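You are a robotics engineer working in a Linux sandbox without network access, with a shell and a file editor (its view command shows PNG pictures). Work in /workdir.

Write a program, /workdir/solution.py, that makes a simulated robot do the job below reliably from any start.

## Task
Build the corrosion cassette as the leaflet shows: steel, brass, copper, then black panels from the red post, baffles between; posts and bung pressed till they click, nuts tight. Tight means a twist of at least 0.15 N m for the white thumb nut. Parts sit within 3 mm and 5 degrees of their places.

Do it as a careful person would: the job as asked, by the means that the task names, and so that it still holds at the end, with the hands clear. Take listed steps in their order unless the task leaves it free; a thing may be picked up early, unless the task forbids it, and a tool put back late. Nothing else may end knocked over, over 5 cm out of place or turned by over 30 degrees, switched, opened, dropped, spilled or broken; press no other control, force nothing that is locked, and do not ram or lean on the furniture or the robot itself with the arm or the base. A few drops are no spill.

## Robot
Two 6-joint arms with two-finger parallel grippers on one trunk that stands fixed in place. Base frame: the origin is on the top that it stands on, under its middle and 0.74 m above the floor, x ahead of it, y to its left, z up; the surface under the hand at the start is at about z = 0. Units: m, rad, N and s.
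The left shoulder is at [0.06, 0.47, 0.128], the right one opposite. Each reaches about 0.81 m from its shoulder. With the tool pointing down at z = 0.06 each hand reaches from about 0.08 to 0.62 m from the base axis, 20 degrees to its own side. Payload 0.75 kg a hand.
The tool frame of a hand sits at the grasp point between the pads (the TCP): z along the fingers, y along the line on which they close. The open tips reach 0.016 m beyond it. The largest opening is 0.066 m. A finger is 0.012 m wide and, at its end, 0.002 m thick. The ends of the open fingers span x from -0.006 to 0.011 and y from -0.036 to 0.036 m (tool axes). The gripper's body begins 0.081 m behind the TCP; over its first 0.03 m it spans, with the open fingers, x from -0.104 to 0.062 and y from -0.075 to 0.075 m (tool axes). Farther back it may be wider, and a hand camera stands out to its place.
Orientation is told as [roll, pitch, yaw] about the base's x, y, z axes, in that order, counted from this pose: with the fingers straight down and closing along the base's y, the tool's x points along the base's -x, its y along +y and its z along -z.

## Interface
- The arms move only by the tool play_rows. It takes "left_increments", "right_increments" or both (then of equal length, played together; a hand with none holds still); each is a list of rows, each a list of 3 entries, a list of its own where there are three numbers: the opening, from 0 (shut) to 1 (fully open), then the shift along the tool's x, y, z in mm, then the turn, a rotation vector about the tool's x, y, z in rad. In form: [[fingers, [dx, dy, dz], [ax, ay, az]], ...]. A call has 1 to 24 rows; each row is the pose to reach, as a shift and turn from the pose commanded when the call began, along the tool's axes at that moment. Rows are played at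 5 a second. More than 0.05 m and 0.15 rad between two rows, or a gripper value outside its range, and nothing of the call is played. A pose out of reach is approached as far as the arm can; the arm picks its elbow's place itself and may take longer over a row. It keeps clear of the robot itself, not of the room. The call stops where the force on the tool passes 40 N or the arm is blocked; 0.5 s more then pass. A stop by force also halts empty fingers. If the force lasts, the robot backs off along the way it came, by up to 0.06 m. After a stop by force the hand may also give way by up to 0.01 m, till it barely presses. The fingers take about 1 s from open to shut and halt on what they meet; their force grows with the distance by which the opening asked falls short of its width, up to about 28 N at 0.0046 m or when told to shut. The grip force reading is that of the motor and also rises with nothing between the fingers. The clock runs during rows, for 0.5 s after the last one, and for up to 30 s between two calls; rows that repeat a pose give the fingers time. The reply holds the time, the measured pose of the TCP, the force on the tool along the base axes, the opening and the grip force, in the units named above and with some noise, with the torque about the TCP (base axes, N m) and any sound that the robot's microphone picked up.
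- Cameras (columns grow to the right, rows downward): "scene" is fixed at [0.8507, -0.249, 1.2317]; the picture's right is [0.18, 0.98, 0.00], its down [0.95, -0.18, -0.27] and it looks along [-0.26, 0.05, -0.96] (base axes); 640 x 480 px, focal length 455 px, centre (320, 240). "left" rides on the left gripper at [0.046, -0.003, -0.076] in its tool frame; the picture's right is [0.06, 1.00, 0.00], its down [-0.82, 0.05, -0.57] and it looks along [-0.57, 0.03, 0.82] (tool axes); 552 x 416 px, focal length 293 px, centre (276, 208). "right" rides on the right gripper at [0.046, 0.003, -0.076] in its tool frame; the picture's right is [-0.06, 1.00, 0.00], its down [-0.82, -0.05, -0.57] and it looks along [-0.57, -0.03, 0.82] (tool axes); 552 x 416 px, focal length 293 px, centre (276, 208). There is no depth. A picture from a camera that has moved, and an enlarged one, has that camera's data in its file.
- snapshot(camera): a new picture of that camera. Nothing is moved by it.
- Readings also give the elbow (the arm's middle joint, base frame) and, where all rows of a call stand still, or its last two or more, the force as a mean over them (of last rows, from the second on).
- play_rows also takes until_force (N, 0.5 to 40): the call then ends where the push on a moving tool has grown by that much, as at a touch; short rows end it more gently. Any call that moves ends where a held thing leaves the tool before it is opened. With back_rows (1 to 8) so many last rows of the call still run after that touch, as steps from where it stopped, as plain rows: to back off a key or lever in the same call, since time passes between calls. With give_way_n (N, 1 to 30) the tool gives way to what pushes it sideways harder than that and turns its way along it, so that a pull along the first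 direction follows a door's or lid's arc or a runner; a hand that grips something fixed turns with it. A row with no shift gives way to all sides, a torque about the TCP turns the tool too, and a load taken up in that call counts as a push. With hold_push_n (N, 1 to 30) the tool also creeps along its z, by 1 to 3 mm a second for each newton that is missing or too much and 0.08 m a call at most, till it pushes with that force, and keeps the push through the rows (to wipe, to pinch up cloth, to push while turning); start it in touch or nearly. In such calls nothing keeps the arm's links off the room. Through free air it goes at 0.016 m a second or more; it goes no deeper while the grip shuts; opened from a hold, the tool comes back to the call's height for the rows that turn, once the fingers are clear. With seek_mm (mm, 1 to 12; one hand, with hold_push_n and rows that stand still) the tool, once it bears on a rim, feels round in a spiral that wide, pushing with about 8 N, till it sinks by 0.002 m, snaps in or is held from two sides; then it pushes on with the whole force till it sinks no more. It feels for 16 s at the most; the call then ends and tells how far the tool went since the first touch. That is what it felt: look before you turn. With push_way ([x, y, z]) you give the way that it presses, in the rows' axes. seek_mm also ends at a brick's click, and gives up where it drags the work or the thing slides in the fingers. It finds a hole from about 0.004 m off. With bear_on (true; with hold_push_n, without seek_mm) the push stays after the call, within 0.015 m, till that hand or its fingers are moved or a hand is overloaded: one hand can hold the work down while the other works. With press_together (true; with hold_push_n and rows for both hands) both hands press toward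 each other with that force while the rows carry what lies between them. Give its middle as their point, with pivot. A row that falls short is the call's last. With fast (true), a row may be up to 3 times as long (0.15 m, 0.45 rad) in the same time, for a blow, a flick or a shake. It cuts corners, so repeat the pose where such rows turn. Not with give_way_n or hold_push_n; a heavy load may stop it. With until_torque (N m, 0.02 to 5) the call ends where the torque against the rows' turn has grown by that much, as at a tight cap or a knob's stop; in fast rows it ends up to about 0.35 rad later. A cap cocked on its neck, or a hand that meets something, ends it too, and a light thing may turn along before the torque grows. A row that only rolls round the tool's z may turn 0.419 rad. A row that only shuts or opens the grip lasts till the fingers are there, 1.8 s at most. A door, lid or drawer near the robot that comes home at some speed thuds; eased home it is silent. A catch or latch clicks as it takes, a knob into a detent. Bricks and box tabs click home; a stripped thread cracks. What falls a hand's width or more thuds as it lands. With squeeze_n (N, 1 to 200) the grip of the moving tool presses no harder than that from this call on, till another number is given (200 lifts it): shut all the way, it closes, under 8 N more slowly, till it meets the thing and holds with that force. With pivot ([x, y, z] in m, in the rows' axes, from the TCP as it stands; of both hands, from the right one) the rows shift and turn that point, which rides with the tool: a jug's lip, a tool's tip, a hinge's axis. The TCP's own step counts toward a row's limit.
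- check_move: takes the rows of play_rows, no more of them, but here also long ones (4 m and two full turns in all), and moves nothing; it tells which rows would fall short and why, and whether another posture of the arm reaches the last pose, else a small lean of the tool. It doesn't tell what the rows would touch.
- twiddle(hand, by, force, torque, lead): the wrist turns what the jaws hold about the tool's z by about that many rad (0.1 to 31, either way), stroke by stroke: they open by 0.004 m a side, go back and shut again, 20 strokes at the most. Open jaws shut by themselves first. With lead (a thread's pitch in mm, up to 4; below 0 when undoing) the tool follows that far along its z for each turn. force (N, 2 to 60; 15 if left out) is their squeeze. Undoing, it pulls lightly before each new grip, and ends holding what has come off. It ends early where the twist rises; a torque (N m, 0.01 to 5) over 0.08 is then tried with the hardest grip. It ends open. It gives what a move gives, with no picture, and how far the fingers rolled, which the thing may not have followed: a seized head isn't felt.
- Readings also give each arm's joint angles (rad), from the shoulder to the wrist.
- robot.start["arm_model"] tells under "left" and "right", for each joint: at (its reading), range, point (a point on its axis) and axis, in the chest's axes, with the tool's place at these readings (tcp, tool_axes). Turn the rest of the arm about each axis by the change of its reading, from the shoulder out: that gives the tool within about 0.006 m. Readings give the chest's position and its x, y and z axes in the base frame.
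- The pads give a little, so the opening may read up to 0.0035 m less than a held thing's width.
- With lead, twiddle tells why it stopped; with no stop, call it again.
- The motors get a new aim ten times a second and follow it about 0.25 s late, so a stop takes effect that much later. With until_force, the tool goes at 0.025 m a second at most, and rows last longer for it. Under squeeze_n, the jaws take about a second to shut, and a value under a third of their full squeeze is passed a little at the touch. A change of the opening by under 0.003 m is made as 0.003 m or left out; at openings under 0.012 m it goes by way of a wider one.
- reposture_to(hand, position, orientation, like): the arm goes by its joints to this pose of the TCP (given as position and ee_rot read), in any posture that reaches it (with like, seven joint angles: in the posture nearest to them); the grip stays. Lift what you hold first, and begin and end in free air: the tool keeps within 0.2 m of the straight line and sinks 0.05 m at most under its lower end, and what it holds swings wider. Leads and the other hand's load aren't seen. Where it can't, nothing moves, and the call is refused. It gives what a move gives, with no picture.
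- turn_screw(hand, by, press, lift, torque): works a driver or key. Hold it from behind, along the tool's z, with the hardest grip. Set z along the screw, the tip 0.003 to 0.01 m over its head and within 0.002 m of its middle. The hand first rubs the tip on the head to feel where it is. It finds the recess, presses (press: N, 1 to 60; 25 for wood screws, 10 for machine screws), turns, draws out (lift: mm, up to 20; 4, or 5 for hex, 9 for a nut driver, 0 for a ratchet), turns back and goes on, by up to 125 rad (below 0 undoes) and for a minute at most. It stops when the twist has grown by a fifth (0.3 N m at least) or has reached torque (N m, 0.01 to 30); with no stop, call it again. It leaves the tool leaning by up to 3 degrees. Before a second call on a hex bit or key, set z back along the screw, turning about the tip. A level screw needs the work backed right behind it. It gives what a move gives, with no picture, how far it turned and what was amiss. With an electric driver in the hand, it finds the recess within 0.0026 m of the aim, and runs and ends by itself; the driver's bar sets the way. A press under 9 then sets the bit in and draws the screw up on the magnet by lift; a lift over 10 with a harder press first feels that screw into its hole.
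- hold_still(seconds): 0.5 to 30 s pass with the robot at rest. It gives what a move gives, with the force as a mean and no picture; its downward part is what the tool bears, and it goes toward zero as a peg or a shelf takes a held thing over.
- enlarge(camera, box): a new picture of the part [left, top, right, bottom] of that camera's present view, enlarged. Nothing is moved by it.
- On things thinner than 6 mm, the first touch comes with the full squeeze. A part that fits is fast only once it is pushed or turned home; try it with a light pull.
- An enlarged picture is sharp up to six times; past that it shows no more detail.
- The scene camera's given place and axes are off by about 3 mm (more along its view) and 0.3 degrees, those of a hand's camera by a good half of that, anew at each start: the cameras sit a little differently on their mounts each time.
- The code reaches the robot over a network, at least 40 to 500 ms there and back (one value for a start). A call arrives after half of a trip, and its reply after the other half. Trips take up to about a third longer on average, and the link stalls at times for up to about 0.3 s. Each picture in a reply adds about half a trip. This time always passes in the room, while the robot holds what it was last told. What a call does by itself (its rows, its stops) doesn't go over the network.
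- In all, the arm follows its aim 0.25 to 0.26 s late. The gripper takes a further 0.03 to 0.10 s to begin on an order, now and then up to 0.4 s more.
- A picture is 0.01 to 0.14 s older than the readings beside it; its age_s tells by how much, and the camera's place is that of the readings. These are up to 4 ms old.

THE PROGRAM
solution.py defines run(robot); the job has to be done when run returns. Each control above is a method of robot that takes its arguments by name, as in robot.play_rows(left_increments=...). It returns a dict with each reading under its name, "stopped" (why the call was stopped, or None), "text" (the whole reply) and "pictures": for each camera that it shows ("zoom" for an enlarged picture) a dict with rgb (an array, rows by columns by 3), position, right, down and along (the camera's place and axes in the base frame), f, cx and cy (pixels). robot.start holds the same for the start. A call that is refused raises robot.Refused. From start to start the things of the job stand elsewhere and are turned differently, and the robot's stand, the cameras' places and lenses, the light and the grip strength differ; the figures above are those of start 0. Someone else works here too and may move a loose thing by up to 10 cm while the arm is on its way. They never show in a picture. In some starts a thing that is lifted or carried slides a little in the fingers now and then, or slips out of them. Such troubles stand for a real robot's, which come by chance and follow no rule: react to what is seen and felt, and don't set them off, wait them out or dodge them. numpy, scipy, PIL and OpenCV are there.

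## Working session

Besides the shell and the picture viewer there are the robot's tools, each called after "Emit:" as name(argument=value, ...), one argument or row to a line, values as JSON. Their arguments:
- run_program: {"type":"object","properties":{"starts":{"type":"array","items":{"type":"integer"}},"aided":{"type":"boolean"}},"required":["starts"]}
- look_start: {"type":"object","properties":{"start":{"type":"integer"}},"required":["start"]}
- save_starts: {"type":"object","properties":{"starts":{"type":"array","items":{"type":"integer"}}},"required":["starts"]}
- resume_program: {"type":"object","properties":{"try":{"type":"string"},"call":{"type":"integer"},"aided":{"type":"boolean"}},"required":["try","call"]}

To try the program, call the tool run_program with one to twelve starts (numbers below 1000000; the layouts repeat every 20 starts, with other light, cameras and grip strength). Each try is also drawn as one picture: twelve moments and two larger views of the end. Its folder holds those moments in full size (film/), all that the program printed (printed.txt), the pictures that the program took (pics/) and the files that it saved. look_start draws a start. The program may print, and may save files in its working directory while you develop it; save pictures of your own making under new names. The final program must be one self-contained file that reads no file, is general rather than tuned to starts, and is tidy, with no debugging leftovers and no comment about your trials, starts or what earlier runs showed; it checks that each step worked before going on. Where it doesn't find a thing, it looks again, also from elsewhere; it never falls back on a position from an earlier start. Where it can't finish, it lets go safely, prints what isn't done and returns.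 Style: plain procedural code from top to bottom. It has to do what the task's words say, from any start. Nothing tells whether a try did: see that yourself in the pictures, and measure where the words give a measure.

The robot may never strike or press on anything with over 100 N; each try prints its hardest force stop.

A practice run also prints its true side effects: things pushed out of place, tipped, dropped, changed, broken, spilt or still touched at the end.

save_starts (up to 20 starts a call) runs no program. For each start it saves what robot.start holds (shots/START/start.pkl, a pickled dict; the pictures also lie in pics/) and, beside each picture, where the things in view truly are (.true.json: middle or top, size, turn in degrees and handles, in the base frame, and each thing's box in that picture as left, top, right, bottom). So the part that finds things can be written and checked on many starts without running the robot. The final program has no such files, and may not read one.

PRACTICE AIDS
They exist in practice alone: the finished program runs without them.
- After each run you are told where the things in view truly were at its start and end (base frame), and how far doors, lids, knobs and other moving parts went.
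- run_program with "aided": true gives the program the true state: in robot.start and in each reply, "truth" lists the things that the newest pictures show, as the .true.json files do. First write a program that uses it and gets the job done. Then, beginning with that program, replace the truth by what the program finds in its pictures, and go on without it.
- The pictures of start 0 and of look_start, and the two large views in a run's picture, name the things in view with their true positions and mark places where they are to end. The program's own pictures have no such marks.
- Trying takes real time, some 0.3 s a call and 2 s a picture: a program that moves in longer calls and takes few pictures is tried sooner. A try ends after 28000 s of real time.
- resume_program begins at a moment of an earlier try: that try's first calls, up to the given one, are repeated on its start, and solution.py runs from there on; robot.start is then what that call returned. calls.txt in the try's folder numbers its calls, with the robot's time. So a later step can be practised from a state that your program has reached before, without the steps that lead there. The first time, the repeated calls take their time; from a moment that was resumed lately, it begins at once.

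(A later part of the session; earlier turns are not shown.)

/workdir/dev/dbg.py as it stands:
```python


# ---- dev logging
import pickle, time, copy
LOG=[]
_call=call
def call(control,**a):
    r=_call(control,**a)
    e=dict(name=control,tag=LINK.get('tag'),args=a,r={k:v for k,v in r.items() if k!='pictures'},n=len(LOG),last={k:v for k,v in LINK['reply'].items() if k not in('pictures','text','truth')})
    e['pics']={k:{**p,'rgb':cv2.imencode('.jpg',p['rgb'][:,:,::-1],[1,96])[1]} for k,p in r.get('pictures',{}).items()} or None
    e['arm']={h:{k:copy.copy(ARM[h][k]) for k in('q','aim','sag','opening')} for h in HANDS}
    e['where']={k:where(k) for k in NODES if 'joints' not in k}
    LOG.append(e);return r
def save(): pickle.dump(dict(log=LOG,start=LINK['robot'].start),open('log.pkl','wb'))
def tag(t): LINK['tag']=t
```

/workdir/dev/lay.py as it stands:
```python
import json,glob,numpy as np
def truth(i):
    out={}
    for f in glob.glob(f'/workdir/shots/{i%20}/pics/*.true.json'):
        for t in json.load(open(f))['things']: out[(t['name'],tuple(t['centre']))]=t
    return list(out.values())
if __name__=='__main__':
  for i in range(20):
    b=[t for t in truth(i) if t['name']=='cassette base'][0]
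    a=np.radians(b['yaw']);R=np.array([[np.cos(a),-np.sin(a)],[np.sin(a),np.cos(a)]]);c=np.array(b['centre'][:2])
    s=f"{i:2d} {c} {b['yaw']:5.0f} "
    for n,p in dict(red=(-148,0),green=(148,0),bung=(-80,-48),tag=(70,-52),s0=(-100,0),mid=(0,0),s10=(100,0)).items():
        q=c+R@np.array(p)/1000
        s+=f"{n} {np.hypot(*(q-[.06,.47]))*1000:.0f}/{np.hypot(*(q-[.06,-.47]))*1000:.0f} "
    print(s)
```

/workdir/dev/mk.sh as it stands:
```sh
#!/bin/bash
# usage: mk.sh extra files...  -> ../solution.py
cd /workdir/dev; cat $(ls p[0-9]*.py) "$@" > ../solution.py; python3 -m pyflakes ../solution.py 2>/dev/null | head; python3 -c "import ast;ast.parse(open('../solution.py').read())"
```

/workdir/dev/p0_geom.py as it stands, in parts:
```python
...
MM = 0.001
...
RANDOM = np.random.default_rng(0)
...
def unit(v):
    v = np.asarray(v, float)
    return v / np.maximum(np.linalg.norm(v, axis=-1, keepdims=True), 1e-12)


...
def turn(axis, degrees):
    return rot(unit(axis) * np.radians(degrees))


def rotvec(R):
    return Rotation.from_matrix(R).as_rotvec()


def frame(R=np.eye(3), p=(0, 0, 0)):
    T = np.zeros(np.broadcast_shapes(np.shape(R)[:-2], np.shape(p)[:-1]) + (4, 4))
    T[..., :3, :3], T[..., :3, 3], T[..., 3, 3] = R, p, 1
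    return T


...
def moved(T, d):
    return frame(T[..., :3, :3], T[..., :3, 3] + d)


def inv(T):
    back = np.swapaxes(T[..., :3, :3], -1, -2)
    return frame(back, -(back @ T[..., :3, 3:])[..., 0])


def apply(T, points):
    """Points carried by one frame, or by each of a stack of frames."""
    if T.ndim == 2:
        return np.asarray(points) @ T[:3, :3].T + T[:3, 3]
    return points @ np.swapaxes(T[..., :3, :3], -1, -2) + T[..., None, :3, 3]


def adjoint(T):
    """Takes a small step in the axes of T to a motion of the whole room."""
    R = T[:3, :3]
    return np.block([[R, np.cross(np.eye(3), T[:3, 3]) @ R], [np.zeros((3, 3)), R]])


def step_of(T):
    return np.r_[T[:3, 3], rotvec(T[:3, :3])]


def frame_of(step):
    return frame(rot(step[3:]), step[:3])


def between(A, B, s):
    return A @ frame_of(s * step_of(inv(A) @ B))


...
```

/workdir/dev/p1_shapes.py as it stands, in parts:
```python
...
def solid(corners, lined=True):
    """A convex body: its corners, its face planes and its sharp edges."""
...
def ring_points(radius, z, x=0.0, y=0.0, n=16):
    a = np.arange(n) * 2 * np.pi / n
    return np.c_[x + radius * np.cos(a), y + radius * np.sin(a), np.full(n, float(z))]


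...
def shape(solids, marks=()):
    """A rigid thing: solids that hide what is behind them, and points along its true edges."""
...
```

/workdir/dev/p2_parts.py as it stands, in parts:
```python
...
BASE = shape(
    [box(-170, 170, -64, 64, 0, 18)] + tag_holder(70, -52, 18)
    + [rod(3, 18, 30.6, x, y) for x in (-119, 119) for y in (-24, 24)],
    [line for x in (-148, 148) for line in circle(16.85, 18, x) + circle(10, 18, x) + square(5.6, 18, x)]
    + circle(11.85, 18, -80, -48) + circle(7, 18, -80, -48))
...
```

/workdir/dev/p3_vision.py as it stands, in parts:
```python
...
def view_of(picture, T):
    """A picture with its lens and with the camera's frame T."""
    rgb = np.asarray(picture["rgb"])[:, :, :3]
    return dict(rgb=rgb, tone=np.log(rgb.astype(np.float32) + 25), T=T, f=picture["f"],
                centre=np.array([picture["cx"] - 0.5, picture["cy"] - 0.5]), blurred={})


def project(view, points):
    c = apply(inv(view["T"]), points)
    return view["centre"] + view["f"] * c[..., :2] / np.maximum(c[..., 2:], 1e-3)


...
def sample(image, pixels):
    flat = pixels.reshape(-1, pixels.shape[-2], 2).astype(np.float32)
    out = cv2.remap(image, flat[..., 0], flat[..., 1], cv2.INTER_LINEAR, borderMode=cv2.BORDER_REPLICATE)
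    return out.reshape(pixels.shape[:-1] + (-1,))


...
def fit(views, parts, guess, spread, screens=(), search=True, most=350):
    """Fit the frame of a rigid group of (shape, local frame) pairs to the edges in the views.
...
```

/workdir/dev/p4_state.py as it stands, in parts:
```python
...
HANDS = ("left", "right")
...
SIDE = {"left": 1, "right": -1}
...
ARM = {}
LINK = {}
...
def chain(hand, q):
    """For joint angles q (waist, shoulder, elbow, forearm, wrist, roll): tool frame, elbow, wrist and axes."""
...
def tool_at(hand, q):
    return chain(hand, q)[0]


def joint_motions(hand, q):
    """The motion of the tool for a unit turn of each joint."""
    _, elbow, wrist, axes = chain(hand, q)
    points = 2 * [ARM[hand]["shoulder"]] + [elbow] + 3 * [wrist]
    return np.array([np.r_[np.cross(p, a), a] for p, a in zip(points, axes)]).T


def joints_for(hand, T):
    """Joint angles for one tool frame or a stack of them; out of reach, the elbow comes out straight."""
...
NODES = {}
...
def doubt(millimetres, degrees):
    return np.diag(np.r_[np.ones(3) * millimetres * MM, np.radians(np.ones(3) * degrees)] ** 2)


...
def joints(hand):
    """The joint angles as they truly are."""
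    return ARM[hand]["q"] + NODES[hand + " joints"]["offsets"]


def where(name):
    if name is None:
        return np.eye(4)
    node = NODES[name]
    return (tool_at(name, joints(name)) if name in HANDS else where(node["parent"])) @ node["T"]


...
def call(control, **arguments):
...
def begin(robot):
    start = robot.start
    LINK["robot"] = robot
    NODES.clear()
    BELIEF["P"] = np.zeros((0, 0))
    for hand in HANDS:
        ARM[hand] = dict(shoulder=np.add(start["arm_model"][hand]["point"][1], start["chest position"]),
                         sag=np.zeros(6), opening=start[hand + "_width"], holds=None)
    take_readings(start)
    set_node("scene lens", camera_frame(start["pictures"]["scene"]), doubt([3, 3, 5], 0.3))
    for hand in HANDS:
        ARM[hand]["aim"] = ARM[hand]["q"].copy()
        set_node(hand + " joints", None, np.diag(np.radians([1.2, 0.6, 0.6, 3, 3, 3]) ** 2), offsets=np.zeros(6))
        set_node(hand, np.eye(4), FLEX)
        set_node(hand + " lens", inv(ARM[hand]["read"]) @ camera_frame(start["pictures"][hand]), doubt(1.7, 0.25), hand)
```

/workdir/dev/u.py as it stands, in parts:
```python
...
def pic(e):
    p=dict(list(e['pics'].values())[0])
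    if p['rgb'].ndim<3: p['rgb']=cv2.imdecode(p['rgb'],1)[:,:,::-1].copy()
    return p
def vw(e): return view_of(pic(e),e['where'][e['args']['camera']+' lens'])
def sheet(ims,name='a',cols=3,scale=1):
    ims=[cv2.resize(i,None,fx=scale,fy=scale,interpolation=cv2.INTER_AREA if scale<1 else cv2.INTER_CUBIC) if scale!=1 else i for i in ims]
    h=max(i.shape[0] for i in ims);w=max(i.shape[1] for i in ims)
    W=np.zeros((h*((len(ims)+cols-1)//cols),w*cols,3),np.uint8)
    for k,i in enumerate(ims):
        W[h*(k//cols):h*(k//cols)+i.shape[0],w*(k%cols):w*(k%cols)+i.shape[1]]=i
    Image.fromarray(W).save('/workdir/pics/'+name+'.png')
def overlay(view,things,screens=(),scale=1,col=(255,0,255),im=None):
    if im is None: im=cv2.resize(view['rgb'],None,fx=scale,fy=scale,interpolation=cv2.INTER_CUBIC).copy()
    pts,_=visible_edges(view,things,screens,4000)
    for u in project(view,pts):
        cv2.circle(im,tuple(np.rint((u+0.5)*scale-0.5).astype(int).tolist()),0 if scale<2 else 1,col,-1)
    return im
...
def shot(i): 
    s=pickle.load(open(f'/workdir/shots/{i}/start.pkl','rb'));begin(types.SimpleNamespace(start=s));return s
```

```bash
cd /workdir/dev; cat > p5_rows.py <<'EOF'


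# ---------------------------------------------------------------- moving along given joint angles

FULL_OPENING = 0.066
POSTURE_SAG = np.array([1.5, 4, 4, 2, 3, 2]) * 1e-3
AIM_NOISE = doubt(0.55, 0.13)


def begin_drive(hand):
    """The aim leads each joint by a sag under its load, a friction band and a part that depends on the posture."""
    arm = ARM[hand]
    arm["lag"] = np.r_[0, -2.7, -2, -10, 0, 0, 2, 6.5, 7, 2, 2.5, 3, np.zeros(6)] * 1e-3
    spread = np.r_[np.zeros(6), 0.1, 0.6, 0.8, 6, 8, 8, 0.7, 1.5, 2, 0.7, 0.8, 0.8] * 1e-3
    arm["lag spread"] = np.diag(np.r_[spread, POSTURE_SAG] ** 2)
    lose_aim(hand)


def lose_aim(hand):
    arm = ARM[hand]
    arm["lead"] = np.zeros(6)
    arm["aim"] = tool_at(hand, arm["q"] + lag_terms(hand, arm["q"], arm["lead"]) @ arm["lag"])
    arm["lag spread"][:6], arm["lag spread"][:, :6] = 0, 0
    arm["lag spread"][:6, :6] = adjoint(arm["aim"]) @ doubt(5, 0.6) @ adjoint(arm["aim"]).T


def lag_terms(hand, q, lead):
    T, elbow, wrist, _ = chain(hand, q)
    J, load = joint_motions(hand, q), np.zeros(6)
    for weight, point, count in ((6, (ARM[hand]["shoulder"] + 2 * elbow) / 3, 2), (9, (elbow + wrist) / 2, 3),
                                 (8, apply(T, [-0.01, 0, -0.125]), 6)):
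        load[:count] -= weight * J[:, :count].T @ np.r_[Z, np.cross(point, Z)]
    return np.c_[np.diag(load), np.diag(lead * (1 + 0.14 * abs(load[1]) * np.eye(6)[1])), np.eye(6)]


def learn_lag(hand, began, free):
    """After a move: where each joint stands in its friction band and, in free air, what its lag really is."""
    arm = ARM[hand]
    q, P = arm["q"], arm["lag spread"]
    keep = np.exp(-np.linalg.norm(q - began) / 1.2) * 0.99
    arm["lag"][12:] *= keep
    P[18:] *= keep
    P[:, 18:] *= keep
    P[18:, 18:] += np.diag((1 - keep ** 2) * POSTURE_SAG ** 2)
    lag = joints_for(hand, arm["aim"]) - q
    sag = lag_terms(hand, q, np.zeros(6)) @ arm["lag"]
    band = lag_terms(hand, q, np.ones(6)) @ arm["lag"] - sag
    slid = (np.abs(q - began) > 0.003) & ((q - began) * arm["lead"] > 0)
    arm["lead"] = np.where(slid, np.sign(q - began), np.clip((lag - sag) / band, -1, 1))
    if free and q[2] > 0.25:
        back = np.linalg.inv(joint_motions(hand, q))
        H = np.c_[-back, lag_terms(hand, q, arm["lead"])]
        noise = back @ adjoint(arm["aim"])
        noise = noise @ AIM_NOISE @ noise.T + np.diag(np.where(np.abs(arm["lead"]) < 1, 1.0, 0.2) ** 2 * band ** 2)
        gain = P @ H.T @ np.linalg.inv(H @ P @ H.T + noise)
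        change = gain @ (lag - H[:, 6:] @ arm["lag"])
        arm["aim"] = frame_of(change[:6]) @ arm["aim"]
        arm["lag"] += change[6:]
        arm["lag"][6:12] = np.maximum(arm["lag"][6:12], 1e-3)
        P -= gain @ H @ P


def play(hand, path, free=True, **options):
    """Play one row for each set of true joint angles, aiming past sag and friction. Tells why it stopped, if it did."""
    arm = ARM[hand]
    for first in range(0, len(path), 24):
        at, began, rows = arm["q"], arm["q"], []
        for k, goal in enumerate(np.array(path[first:first + 24]) - NODES[hand + " joints"]["offsets"]):
            moving = np.abs(goal - at) > 0.5e-3
            arm["lead"] = np.where(moving, np.sign(goal - at), arm["lead"] * (k > 0))
            at = np.where(moving, goal, at)
            aim = tool_at(hand, at + lag_terms(hand, at, arm["lead"]) @ arm["lag"])
            step = step_of(inv(arm["aim"]) @ aim)
            rows.append([arm["opening"] / FULL_OPENING, (step[:3] / MM).tolist(), step[3:].tolist()])
        stopped = call("play_rows", **{hand + "_increments": rows}, **options)["stopped"]
        if stopped:
            lose_aim(hand)
            return stopped
        arm["aim"] = aim
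        learn_lag(hand, began, free and first + 24 >= len(path))
    return None


def joints_to(hand, T):
    """The true joint angles that bring the true tool to T."""
    return joints_for(hand, T @ inv(NODES[hand]["T"]))


def in_rows(hand, corners, pace=1.0):
    """Joint angles for rows along straight joint-space lines through the corners, eased at both ends."""
    fine = np.concatenate([np.linspace(a, b, 60, endpoint=False) for a, b in zip(corners, corners[1:])] + [corners[-1:]])
    tools = tool_at(hand, fine)
    shifts = np.linalg.norm(np.diff(tools[:, :3, 3], axis=0), axis=1) / 0.03
    turns = np.linalg.norm(rotvec(np.swapaxes(tools[:-1, :3, :3], 1, 2) @ tools[1:, :3, :3]), axis=1) / 0.1
    effort = np.r_[0, np.cumsum(np.maximum(np.maximum(shifts, turns), np.abs(np.diff(fine, axis=0)).max(1) / 0.14))] / pace
    count = int(np.ceil(effort[-1])) + 2
    steps = np.minimum(1, np.minimum(np.arange(1, count + 1) / 2.5, np.arange(count - 1, -1, -1) / 3) + 0.02)
    marks = np.cumsum(steps) / steps.sum() * effort[-1]
    return np.stack([np.interp(marks, effort, column) for column in fine.T], 1)


def line_to(hand, T, step=0.01):
    """Joint angles for rows along a straight line from where the tool is, with a row of rest at the end."""
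    here = where(hand)
    way = step_of(inv(here) @ T)
    count = int(max(np.linalg.norm(way[:3]) / step, np.linalg.norm(way[3:]) / 0.08)) + 1
    return joints_to(hand, np.array([between(here, T, min(1, (k + 1) / count)) for k in range(count + 1)]))


def miss_of(hand, T):
    step = step_of(inv(where(hand)) @ T)
    return max(np.linalg.norm(step[:3]), 0.08 * np.linalg.norm(step[3:]))


def settle(hand, T, within=1.0 * MM, tries=6):
    """Go straight to T in free air and correct until the readings agree."""
    for _ in range(tries):
        if miss_of(hand, T) < within:
            break
        play(hand, line_to(hand, T))
    return miss_of(hand, T)


def set_fingers(hand, opening, **options):
    ARM[hand]["opening"] = float(np.clip(opening, 0, FULL_OPENING))
    row = [ARM[hand]["opening"] / FULL_OPENING, [0, 0, 0], [0, 0, 0]]
    return call("play_rows", **{hand + "_increments": [row] * 3}, **options)
EOF
python3 - <<'EOF'
s=open('p4_state.py').read()
s=s.replace('''sag=np.zeros(6), opening=start[hand + "_width"], holds=None)''','''opening=FULL_OPENING, holds=None)''')
s=s.replace('''        ARM[hand]["aim"] = ARM[hand]["q"].copy()\n''','''        begin_drive(hand)\n''')
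open('p4_state.py','w').write(s)
s=open('dbg.py').read().replace("('q','aim','sag','opening')","('q','aim','lag','lead','opening','holds')")
open('dbg.py','w').write(s)
EOF
cat > e5.py <<'EOF'

def goto(h,T):
    q=joints_to(h,T)
    s=play(h,in_rows(h,np.array([joints(h),q])));print('bend %.2f miss %.1f'%(q[2],miss_of(h,T)*1000),s or '')
def tiles():
    v=view_of(LINK['robot'].start['pictures']['scene'],where('scene lens'))
    call('snapshot',camera='scene')
    for x in(.25,.43,.61):
      for y in(-.45,-.225,0,.225,.45):
        c=np.array([x,y,.02]);u=project(v,c);r=v['f']*.17/np.linalg.norm(c-v['T'][:3,3])
        u=np.clip(u,[r,.75*r],[640-r,480-.75*r])
        call('enlarge',camera='scene',box=[int(x) for x in(u[0]-r,u[1]-.75*r,u[0]+r,u[1]+.75*r)])
def run(robot):
    begin(robot)
    try:
        for h in HANDS:
            q=joints(h).copy();q[1]-=.25;q[2]+=.1
            play(h,in_rows(h,np.array([joints(h),q,[SIDE[h]*.45,-.3,2.0,0,1.3,0]])))
        tag('tiles');tiles();tag(None)
        if LINK['robot'].start['pictures']['scene']['f']<521 and LINK['robot'].start['pictures']['scene']['f']>519:
          h='right'
          for bend in(.8,.5,.35,.25):
            T0=tool_at(h,[.3,1.15-bend/2,bend,0,1.7,0.3]);goto(h,T0);E=[];F=[]
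            for i in range(8):
                T=moved(T0,np.array([0,0,-.012 if i%2 else 0])+np.cross(Z,unit(T0[:3,3]-ARM[h]['shoulder']))*RANDOM.normal()*.004)
                o=[]
                for k in range(4):
                    s=play(h,line_to(h,T));o.append((where(h)[:3,3]-T[:3,3])*1e3);F.append(np.linalg.norm(LINK['reply'][h+'_wrist_force']))
                    if s: print(s)
                E.append(o)
            print(np.round(np.sqrt((np.array(E)**2).mean(0)),1).tolist(),'F',round(max(F)))
          print(np.round(ARM[h]['lag']*1e3,1))
    finally: save()
EOF
./mk.sh dbg.py e5.py
```

```text
(no output)
```

Emit:
run_program(
  starts=[9],
)

```text
start 9: the program ran to its end; ended at 160 s after 150 calls; force stops 0; side effects: none; picture: runs/009_start9/film.png
truly, at the start (base frame, m): cassette base middle [0.483, -0.016, 0.016], turned 90.0 degrees; slotted rail middle [0.515, 0.232, 0.017], turned 180.0 degrees; slotted rail middle [0.515, 0.274, 0.017], turned 180.0 degrees; steel panel middle [0.55, -0.279, 0.036], turned 90.0 degrees; steel panel middle [0.625, -0.321, 0.036], turned 90.0 degrees; white baffle middle [0.475, -0.363, 0.036], turned 90.0 degrees; brass panel middle [0.625, -0.237, 0.036], turned 90.0 degrees; brass panel middle [0.475, -0.321, 0.036], turned 90.0 degrees; white baffle middle [0.55, -0.363, 0.036], turned 90.0 degrees; copper panel middle [0.625, -0.363, 0.036], turned 90.0 degrees; copper panel middle [0.55, -0.237, 0.036], turned 90.0 degrees; white baffle middle [0.475, -0.279, 0.036], turned 90.0 degrees; anodised panel middle [0.625, -0.279, 0.036], turned 90.0 degrees; anodised panel middle [0.55, -0.321, 0.036], turned 90.0 degrees; keeper bar middle [0.516, 0.32, 0.02], turned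 180.0 degrees; purple lot tag middle [0.398, -0.27, 0.027], turned 90.0 degrees
truly, at the end (base frame, m): cassette base middle [0.483, -0.016, 0.016], turned 90.0 degrees; slotted rail middle [0.515, 0.232, 0.017], turned 180.0 degrees; slotted rail middle [0.515, 0.274, 0.017], turned 180.0 degrees; steel panel middle [0.55, -0.279, 0.036], turned 90.0 degrees; steel panel middle [0.625, -0.321, 0.036], turned 90.0 degrees; white baffle middle [0.475, -0.363, 0.036], turned 90.0 degrees; brass panel middle [0.625, -0.237, 0.036], turned 90.0 degrees; brass panel middle [0.475, -0.321, 0.036], turned 90.0 degrees; white baffle middle [0.55, -0.363, 0.036], turned 90.0 degrees; copper panel middle [0.625, -0.363, 0.036], turned 90.0 degrees; copper panel middle [0.55, -0.237, 0.036], turned 90.0 degrees; white baffle middle [0.475, -0.279, 0.036], turned 90.0 degrees; anodised panel middle [0.625, -0.279, 0.036], turned 90.0 degrees; anodised panel middle [0.55, -0.321, 0.036], turned 90.0 degrees; keeper bar middle [0.516, 0.32, 0.02], turned 180.0 degrees; purple lot tag middle [0.398, -0.27, 0.027], turned 90.0 degrees
bend 0.80 miss 1.2 
[[0.4, 0.7, 2.0], [0.5, 0.6, 1.3], [0.4, 0.5, 0.5], [0.4, 0.4, 0.4]] F 25
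bend 0.50 miss 0.6 
[[0.6, 0.7, 0.9], [0.7, 0.5, 1.0], [0.4, 0.6, 1.0], [0.5, 0.4, 1.9]] F 32
bend 0.35 miss 2.0 
[[0.5, 0.7, 0.9], [0.5, 0.5, 0.9], [0.4, 0.3, 1.1], [0.4, 0.7, 0.9]] F 34
bend 0.25 miss 9.4 
[[0.8, 0.6, 1.8], [0.4, 0.4, 1.6], [0.6, 0.4, 1.4], [0.6, 0.5, 2.6]] F 34
[ 0.  -2.7 -2.  -9.5  1.1 -0.1  2.9  6.4  6.3  1.8  2.8  3.4  0.1 -0.3
 -1.3  0.3  3.6  0.5]
```

```bash
cd /workdir/dev; ls
python3 - <<'EOF'
exec(open('u.py').read())
L=load('009')
E=[e for e in L if e['pics']]
sheet([pic(e)['rgb'] for e in E[:1]+E[7:10]+E[12:14]],'a',3,.8)
EOF
```

```text
cal.pkl
dbg.py
e1.py
e2.py
e3.py
e4.py
e5.py
lay.py
lib0.py
mk.sh
p0_geom.py
p1_shapes.py
p2_parts.py
p3_vision.py
p4_state.py
p5_rows.py
t1.py
t2.py
t3.py
t4.py
t5.py
t6.py
t7.py
t8.py
u.py
util.py
```

View /workdir/pics/a.png

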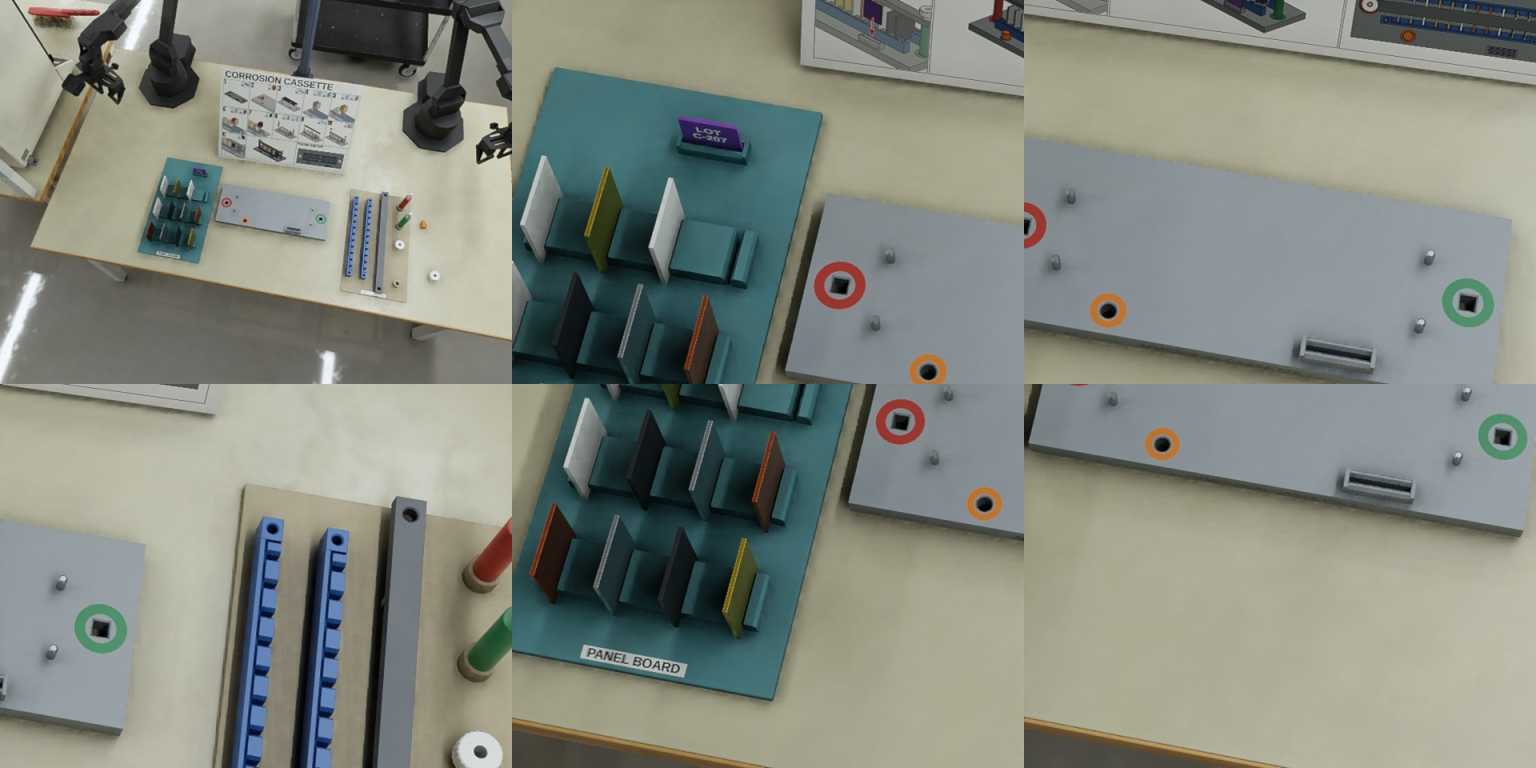

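```bash
cd /workdir/dev; cat > t9.py <<'EOF'
exec(open('u.py').read())
from lay import truth
def tf(t,dz): return frame(turn(Z,t['yaw']),np.array(t['centre'])-[0,0,dz*MM])
def setup(i):
    s=shot(i);v=view_of(s['pictures']['scene'],where('scene lens'));tr=truth(i)
    g=lambda n:[t for t in tr if t['name']==n]
    B=tf(g('cassette base')[0],16);K=tf(g('keeper bar')[0],20)
    if K[0,0]<0: K=K@frame(turn(Z,180))
    return s,v,tr,g,B,K
if __name__=='__main__':
  out={}
  for i in range(20):
    s,v,tr,g,B,K=setup(i)
    B2=fit([v],[(BASE,np.eye(4))],B,doubt(6,.5))[0];E=B2@inv(B)
    def col(T,P): return np.median(sample(v['rgb'],project(v,apply(E@T,np.array(P,float)*MM))[None])[0],0)
    xx,yy=np.meshgrid(np.arange(330,700,10),np.arange(-600,600,10));tab=col(np.eye(4),np.c_[xx.ravel(),yy.ravel(),0*xx.ravel()])
    d=dict(base=col(B,[(x,y,18) for x in range(-100,100,20) for y in(-20,0,20)]),redring=col(B,ring_points(13.4,18,-148)),greenring=col(B,ring_points(13.4,18,148)),orange=col(B,ring_points(9.4,18,-80,-48)),
      keeper=col(K,[(x,0,26) for x in range(-100,100,10)]),nut=col(K,ring_points(9,27,6.5,52)),red=col(K,[(-121,52,z) for z in range(35,80,5)]),green=col(K,[(-58,52,z) for z in range(35,80,5)]),board=col(K,[(x,75,6) for x in range(30,160,10)]),
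      rail=col(tf(g('slotted rail')[-1],11),[(x,0,18) for x in range(-100,100,7)]),tag=col(tf(g('purple lot tag')[0],21),[(x,0,38) for x in range(-15,16,3)]),rack=col(tf(g('purple lot tag')[0],27),[(x,y,6) for x in range(-100,-40,10) for y in(-20,0,20)]))
    for n in('steel panel','brass panel','copper panel','anodised panel','white baffle'): d[n]=col(tf(g(n)[0],30),[(0,y,z) for y in range(-18,19,6) for z in(42,48,54)])
    print(i,tab,d['nut'],d['base'],end=' | ' if i%2==0 else '\n')
    for n,c in d.items():
        b=np.float32(c/tab*[.80,.78,.66]);h=cv2.cvtColor(b[None,None],cv2.COLOR_RGB2HSV)[0,0];out.setdefault(n,[]).append(h)
  for n,h in out.items():
    h=np.array(h);h[:,0]=np.where(h[:,0]>330,h[:,0]-360,h[:,0]);print(f'{n:15}',*[np.percentile(h[:,k],[0,15,50,85,100]) for k in range(3)])
EOF
python3 t9.py
```

```text
0 [179. 178. 153.] [228.  233.5 226.5] [155.5 162.5 158.5] | 1 [184. 178. 161.] [255. 255. 254.] [150.  156.  159.5]
2 [171. 167. 154.] [214. 218. 216.] [143.5 151.  156. ] | 3 [174.  178.  166.5] [224.5 235.  238. ] [152.5 165.5 171. ]
4 [202. 195. 172.] [255. 255. 253.] [181.  183.5 182.5] | 5 [168. 162. 139.] [222.5 221.5 213. ] [145.  149.  147.5]
6 [166. 158. 135.] [216. 216. 212.] [138.5 139.5 138.5] | 7 [189. 192. 176.] [240. 247. 251.] [172.5 184.5 192. ]
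8 [186. 183. 158.] [250.  251.  245.5] [170. 177. 177.] | 9 [169. 168. 149.] [223.  227.  227.5] [140.5 149.  153.5]
10 [150. 146. 127.] [196.  198.  192.5] [124.  129.5 127.5] | 11 [181. 178. 157.] [239. 238. 234.] [153.  160.  162.5]
12 [176. 171. 150.] [236. 237. 235.] [154.  159.  160.5] | 13 [174. 170. 155.] [222.  223.  223.5] [157. 162. 169.]
14 [202. 202. 181.] [255. 255. 254.] [174.5 184.  186. ] | 15 [189. 176. 153.] [251. 242. 232.] [160.5 160.  156.5]
16 [208. 201. 177.] [255.  255.  252.5] [177.  183.  181.5] | 17 [212. 205. 183.] [255.  255.  254.5] [174.5 181.  183.5]
18 [189. 189. 174.] [241. 250. 252.] [160.5 171.  176. ] | 19 [167. 165. 150.] [240. 239. 239.] [141. 150. 157.]
base            [ 90.48  96.18 118.98 142.81 153.36] [0.03 0.03 0.04 0.05 0.07] [0.68 0.69 0.71 0.74 0.75]
redring         [2.86 3.67 4.69 6.53 7.32] [0.35 0.51 0.55 0.6  0.63] [0.61 0.64 0.66 0.68 0.69]
greenring       [130.85 134.69 138.   139.86 142.7 ] [0.21 0.27 0.33 0.44 0.48] [0.58 0.61 0.67 0.7  0.73]
orange          [19.53 24.32 27.15 28.74 31.83] [0.3  0.43 0.48 0.52 0.55] [0.77 0.79 0.82 0.84 0.87]
keeper          [ 95.39 101.5  146.17 164.45 171.85] [0.02 0.03 0.04 0.05 0.06] [0.51 0.57 0.62 0.65 0.68]
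nut             [ 41.9   49.84  67.22  71.24 110.93] [0.03 0.05 0.06 0.08 0.09] [0.97 1.01 1.04 1.08 1.15]
red             [ 6.06  7.82  8.62 10.42 13.03] [0.66 0.72 0.75 0.78 0.8 ] [0.49 0.54 0.57 0.6  0.63]
green           [106.42 117.94 127.08 129.93 133.96] [0.38 0.42 0.49 0.55 0.57] [0.35 0.41 0.42 0.45 0.48]
board           [41.87 45.21 47.56 50.1  51.04] [0.18 0.2  0.21 0.23 0.25] [0.82 0.87 0.9  0.93 0.96]
rail            [210.38 211.11 213.07 215.36 216.35] [0.36 0.38 0.43 0.58 0.62] [0.68 0.71 0.73 0.78 0.8 ]
tag             [243.01 248.47 256.73 261.79 305.13] [0.16 0.28 0.42 0.49 0.59] [0.26 0.37 0.45 0.58 0.63]
rack            [ 73.81 172.3  174.82 178.17 179.04] [0.06 0.34 0.36 0.38 0.39] [0.27 0.55 0.59 0.6  0.62]
steel panel     [137.12 153.45 170.25 177.4  181.53] [0.04 0.13 0.25 0.31 0.37] [0.22 0.25 0.29 0.41 0.67]
brass panel     [48.14 50.04 54.23 57.26 59.5 ] [0.36 0.47 0.68 0.84 0.88] [0.33 0.41 0.45 0.58 0.68]
copper panel    [15.95 16.28 19.9  21.03 22.67] [0.55 0.72 0.79 0.85 0.91] [0.15 0.18 0.2  0.27 0.44]
anodised panel  [ 61.01 126.45 174.19 188.26 193.69] [0.08 0.1  0.17 0.21 0.27] [0.07 0.09 0.11 0.16 0.23]
white baffle    [ 67.79  71.37  74.47  88.21 128.44] [0.06 0.07 0.08 0.1  0.1 ] [0.63 0.67 0.72 0.74 0.82]
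```

```bash
cd /workdir/dev; python3 - <<'EOF'
exec(open('u.py').read())
L=load('009')
v=vw([e for e in L if e['pics']][0])
px=np.array([(276,82.5),(460,107.5),(433.5,216),(272.5,196.5)])
def corners(x):
    T=frame(turn(Z,x[2])@turn(Y,-x[3]),(x[0],x[1],0));return apply(T,[(0,-x[4]/2,x[5]),(0,x[4]/2,x[5]),(0,x[4]/2,0),(0,-x[4]/2,0)])
r=least_squares(lambda x:(project(v,corners(x))-px).ravel(),[.32,0,0,30,.42,.3]);print(r.x.round(3).tolist(),r.fun,corners(r.x).round(3).tolist())
x=r.x;W,H=x[4]*500,x[5]*1000;R=turn(Y,-x[3])
F=shape([solid(np.array([(a,b,c) for a in(-3,0) for b in(-W,W) for c in(0,H)])@R.T)])
from t9 import setup
ims=[]
for i in(1,2,3,5,10,13):
    s,v,tr,g,B,K=setup(i)
    ims.append(overlay(v,[(F,frame(p=(x[0],B[1,3],0)))]))
sheet(ims,'a',3)
EOF
```

```text
[0.311, -0.019, 2.034, 30.472, 0.428, 0.302] [-0.09  1.25  0.22 -1.2  -0.24  1.18  0.1  -1.22] [[0.165, -0.238, 0.26], [0.15, 0.189, 0.26], [0.303, 0.195, 0.0], [0.318, -0.233, 0.0]]
```

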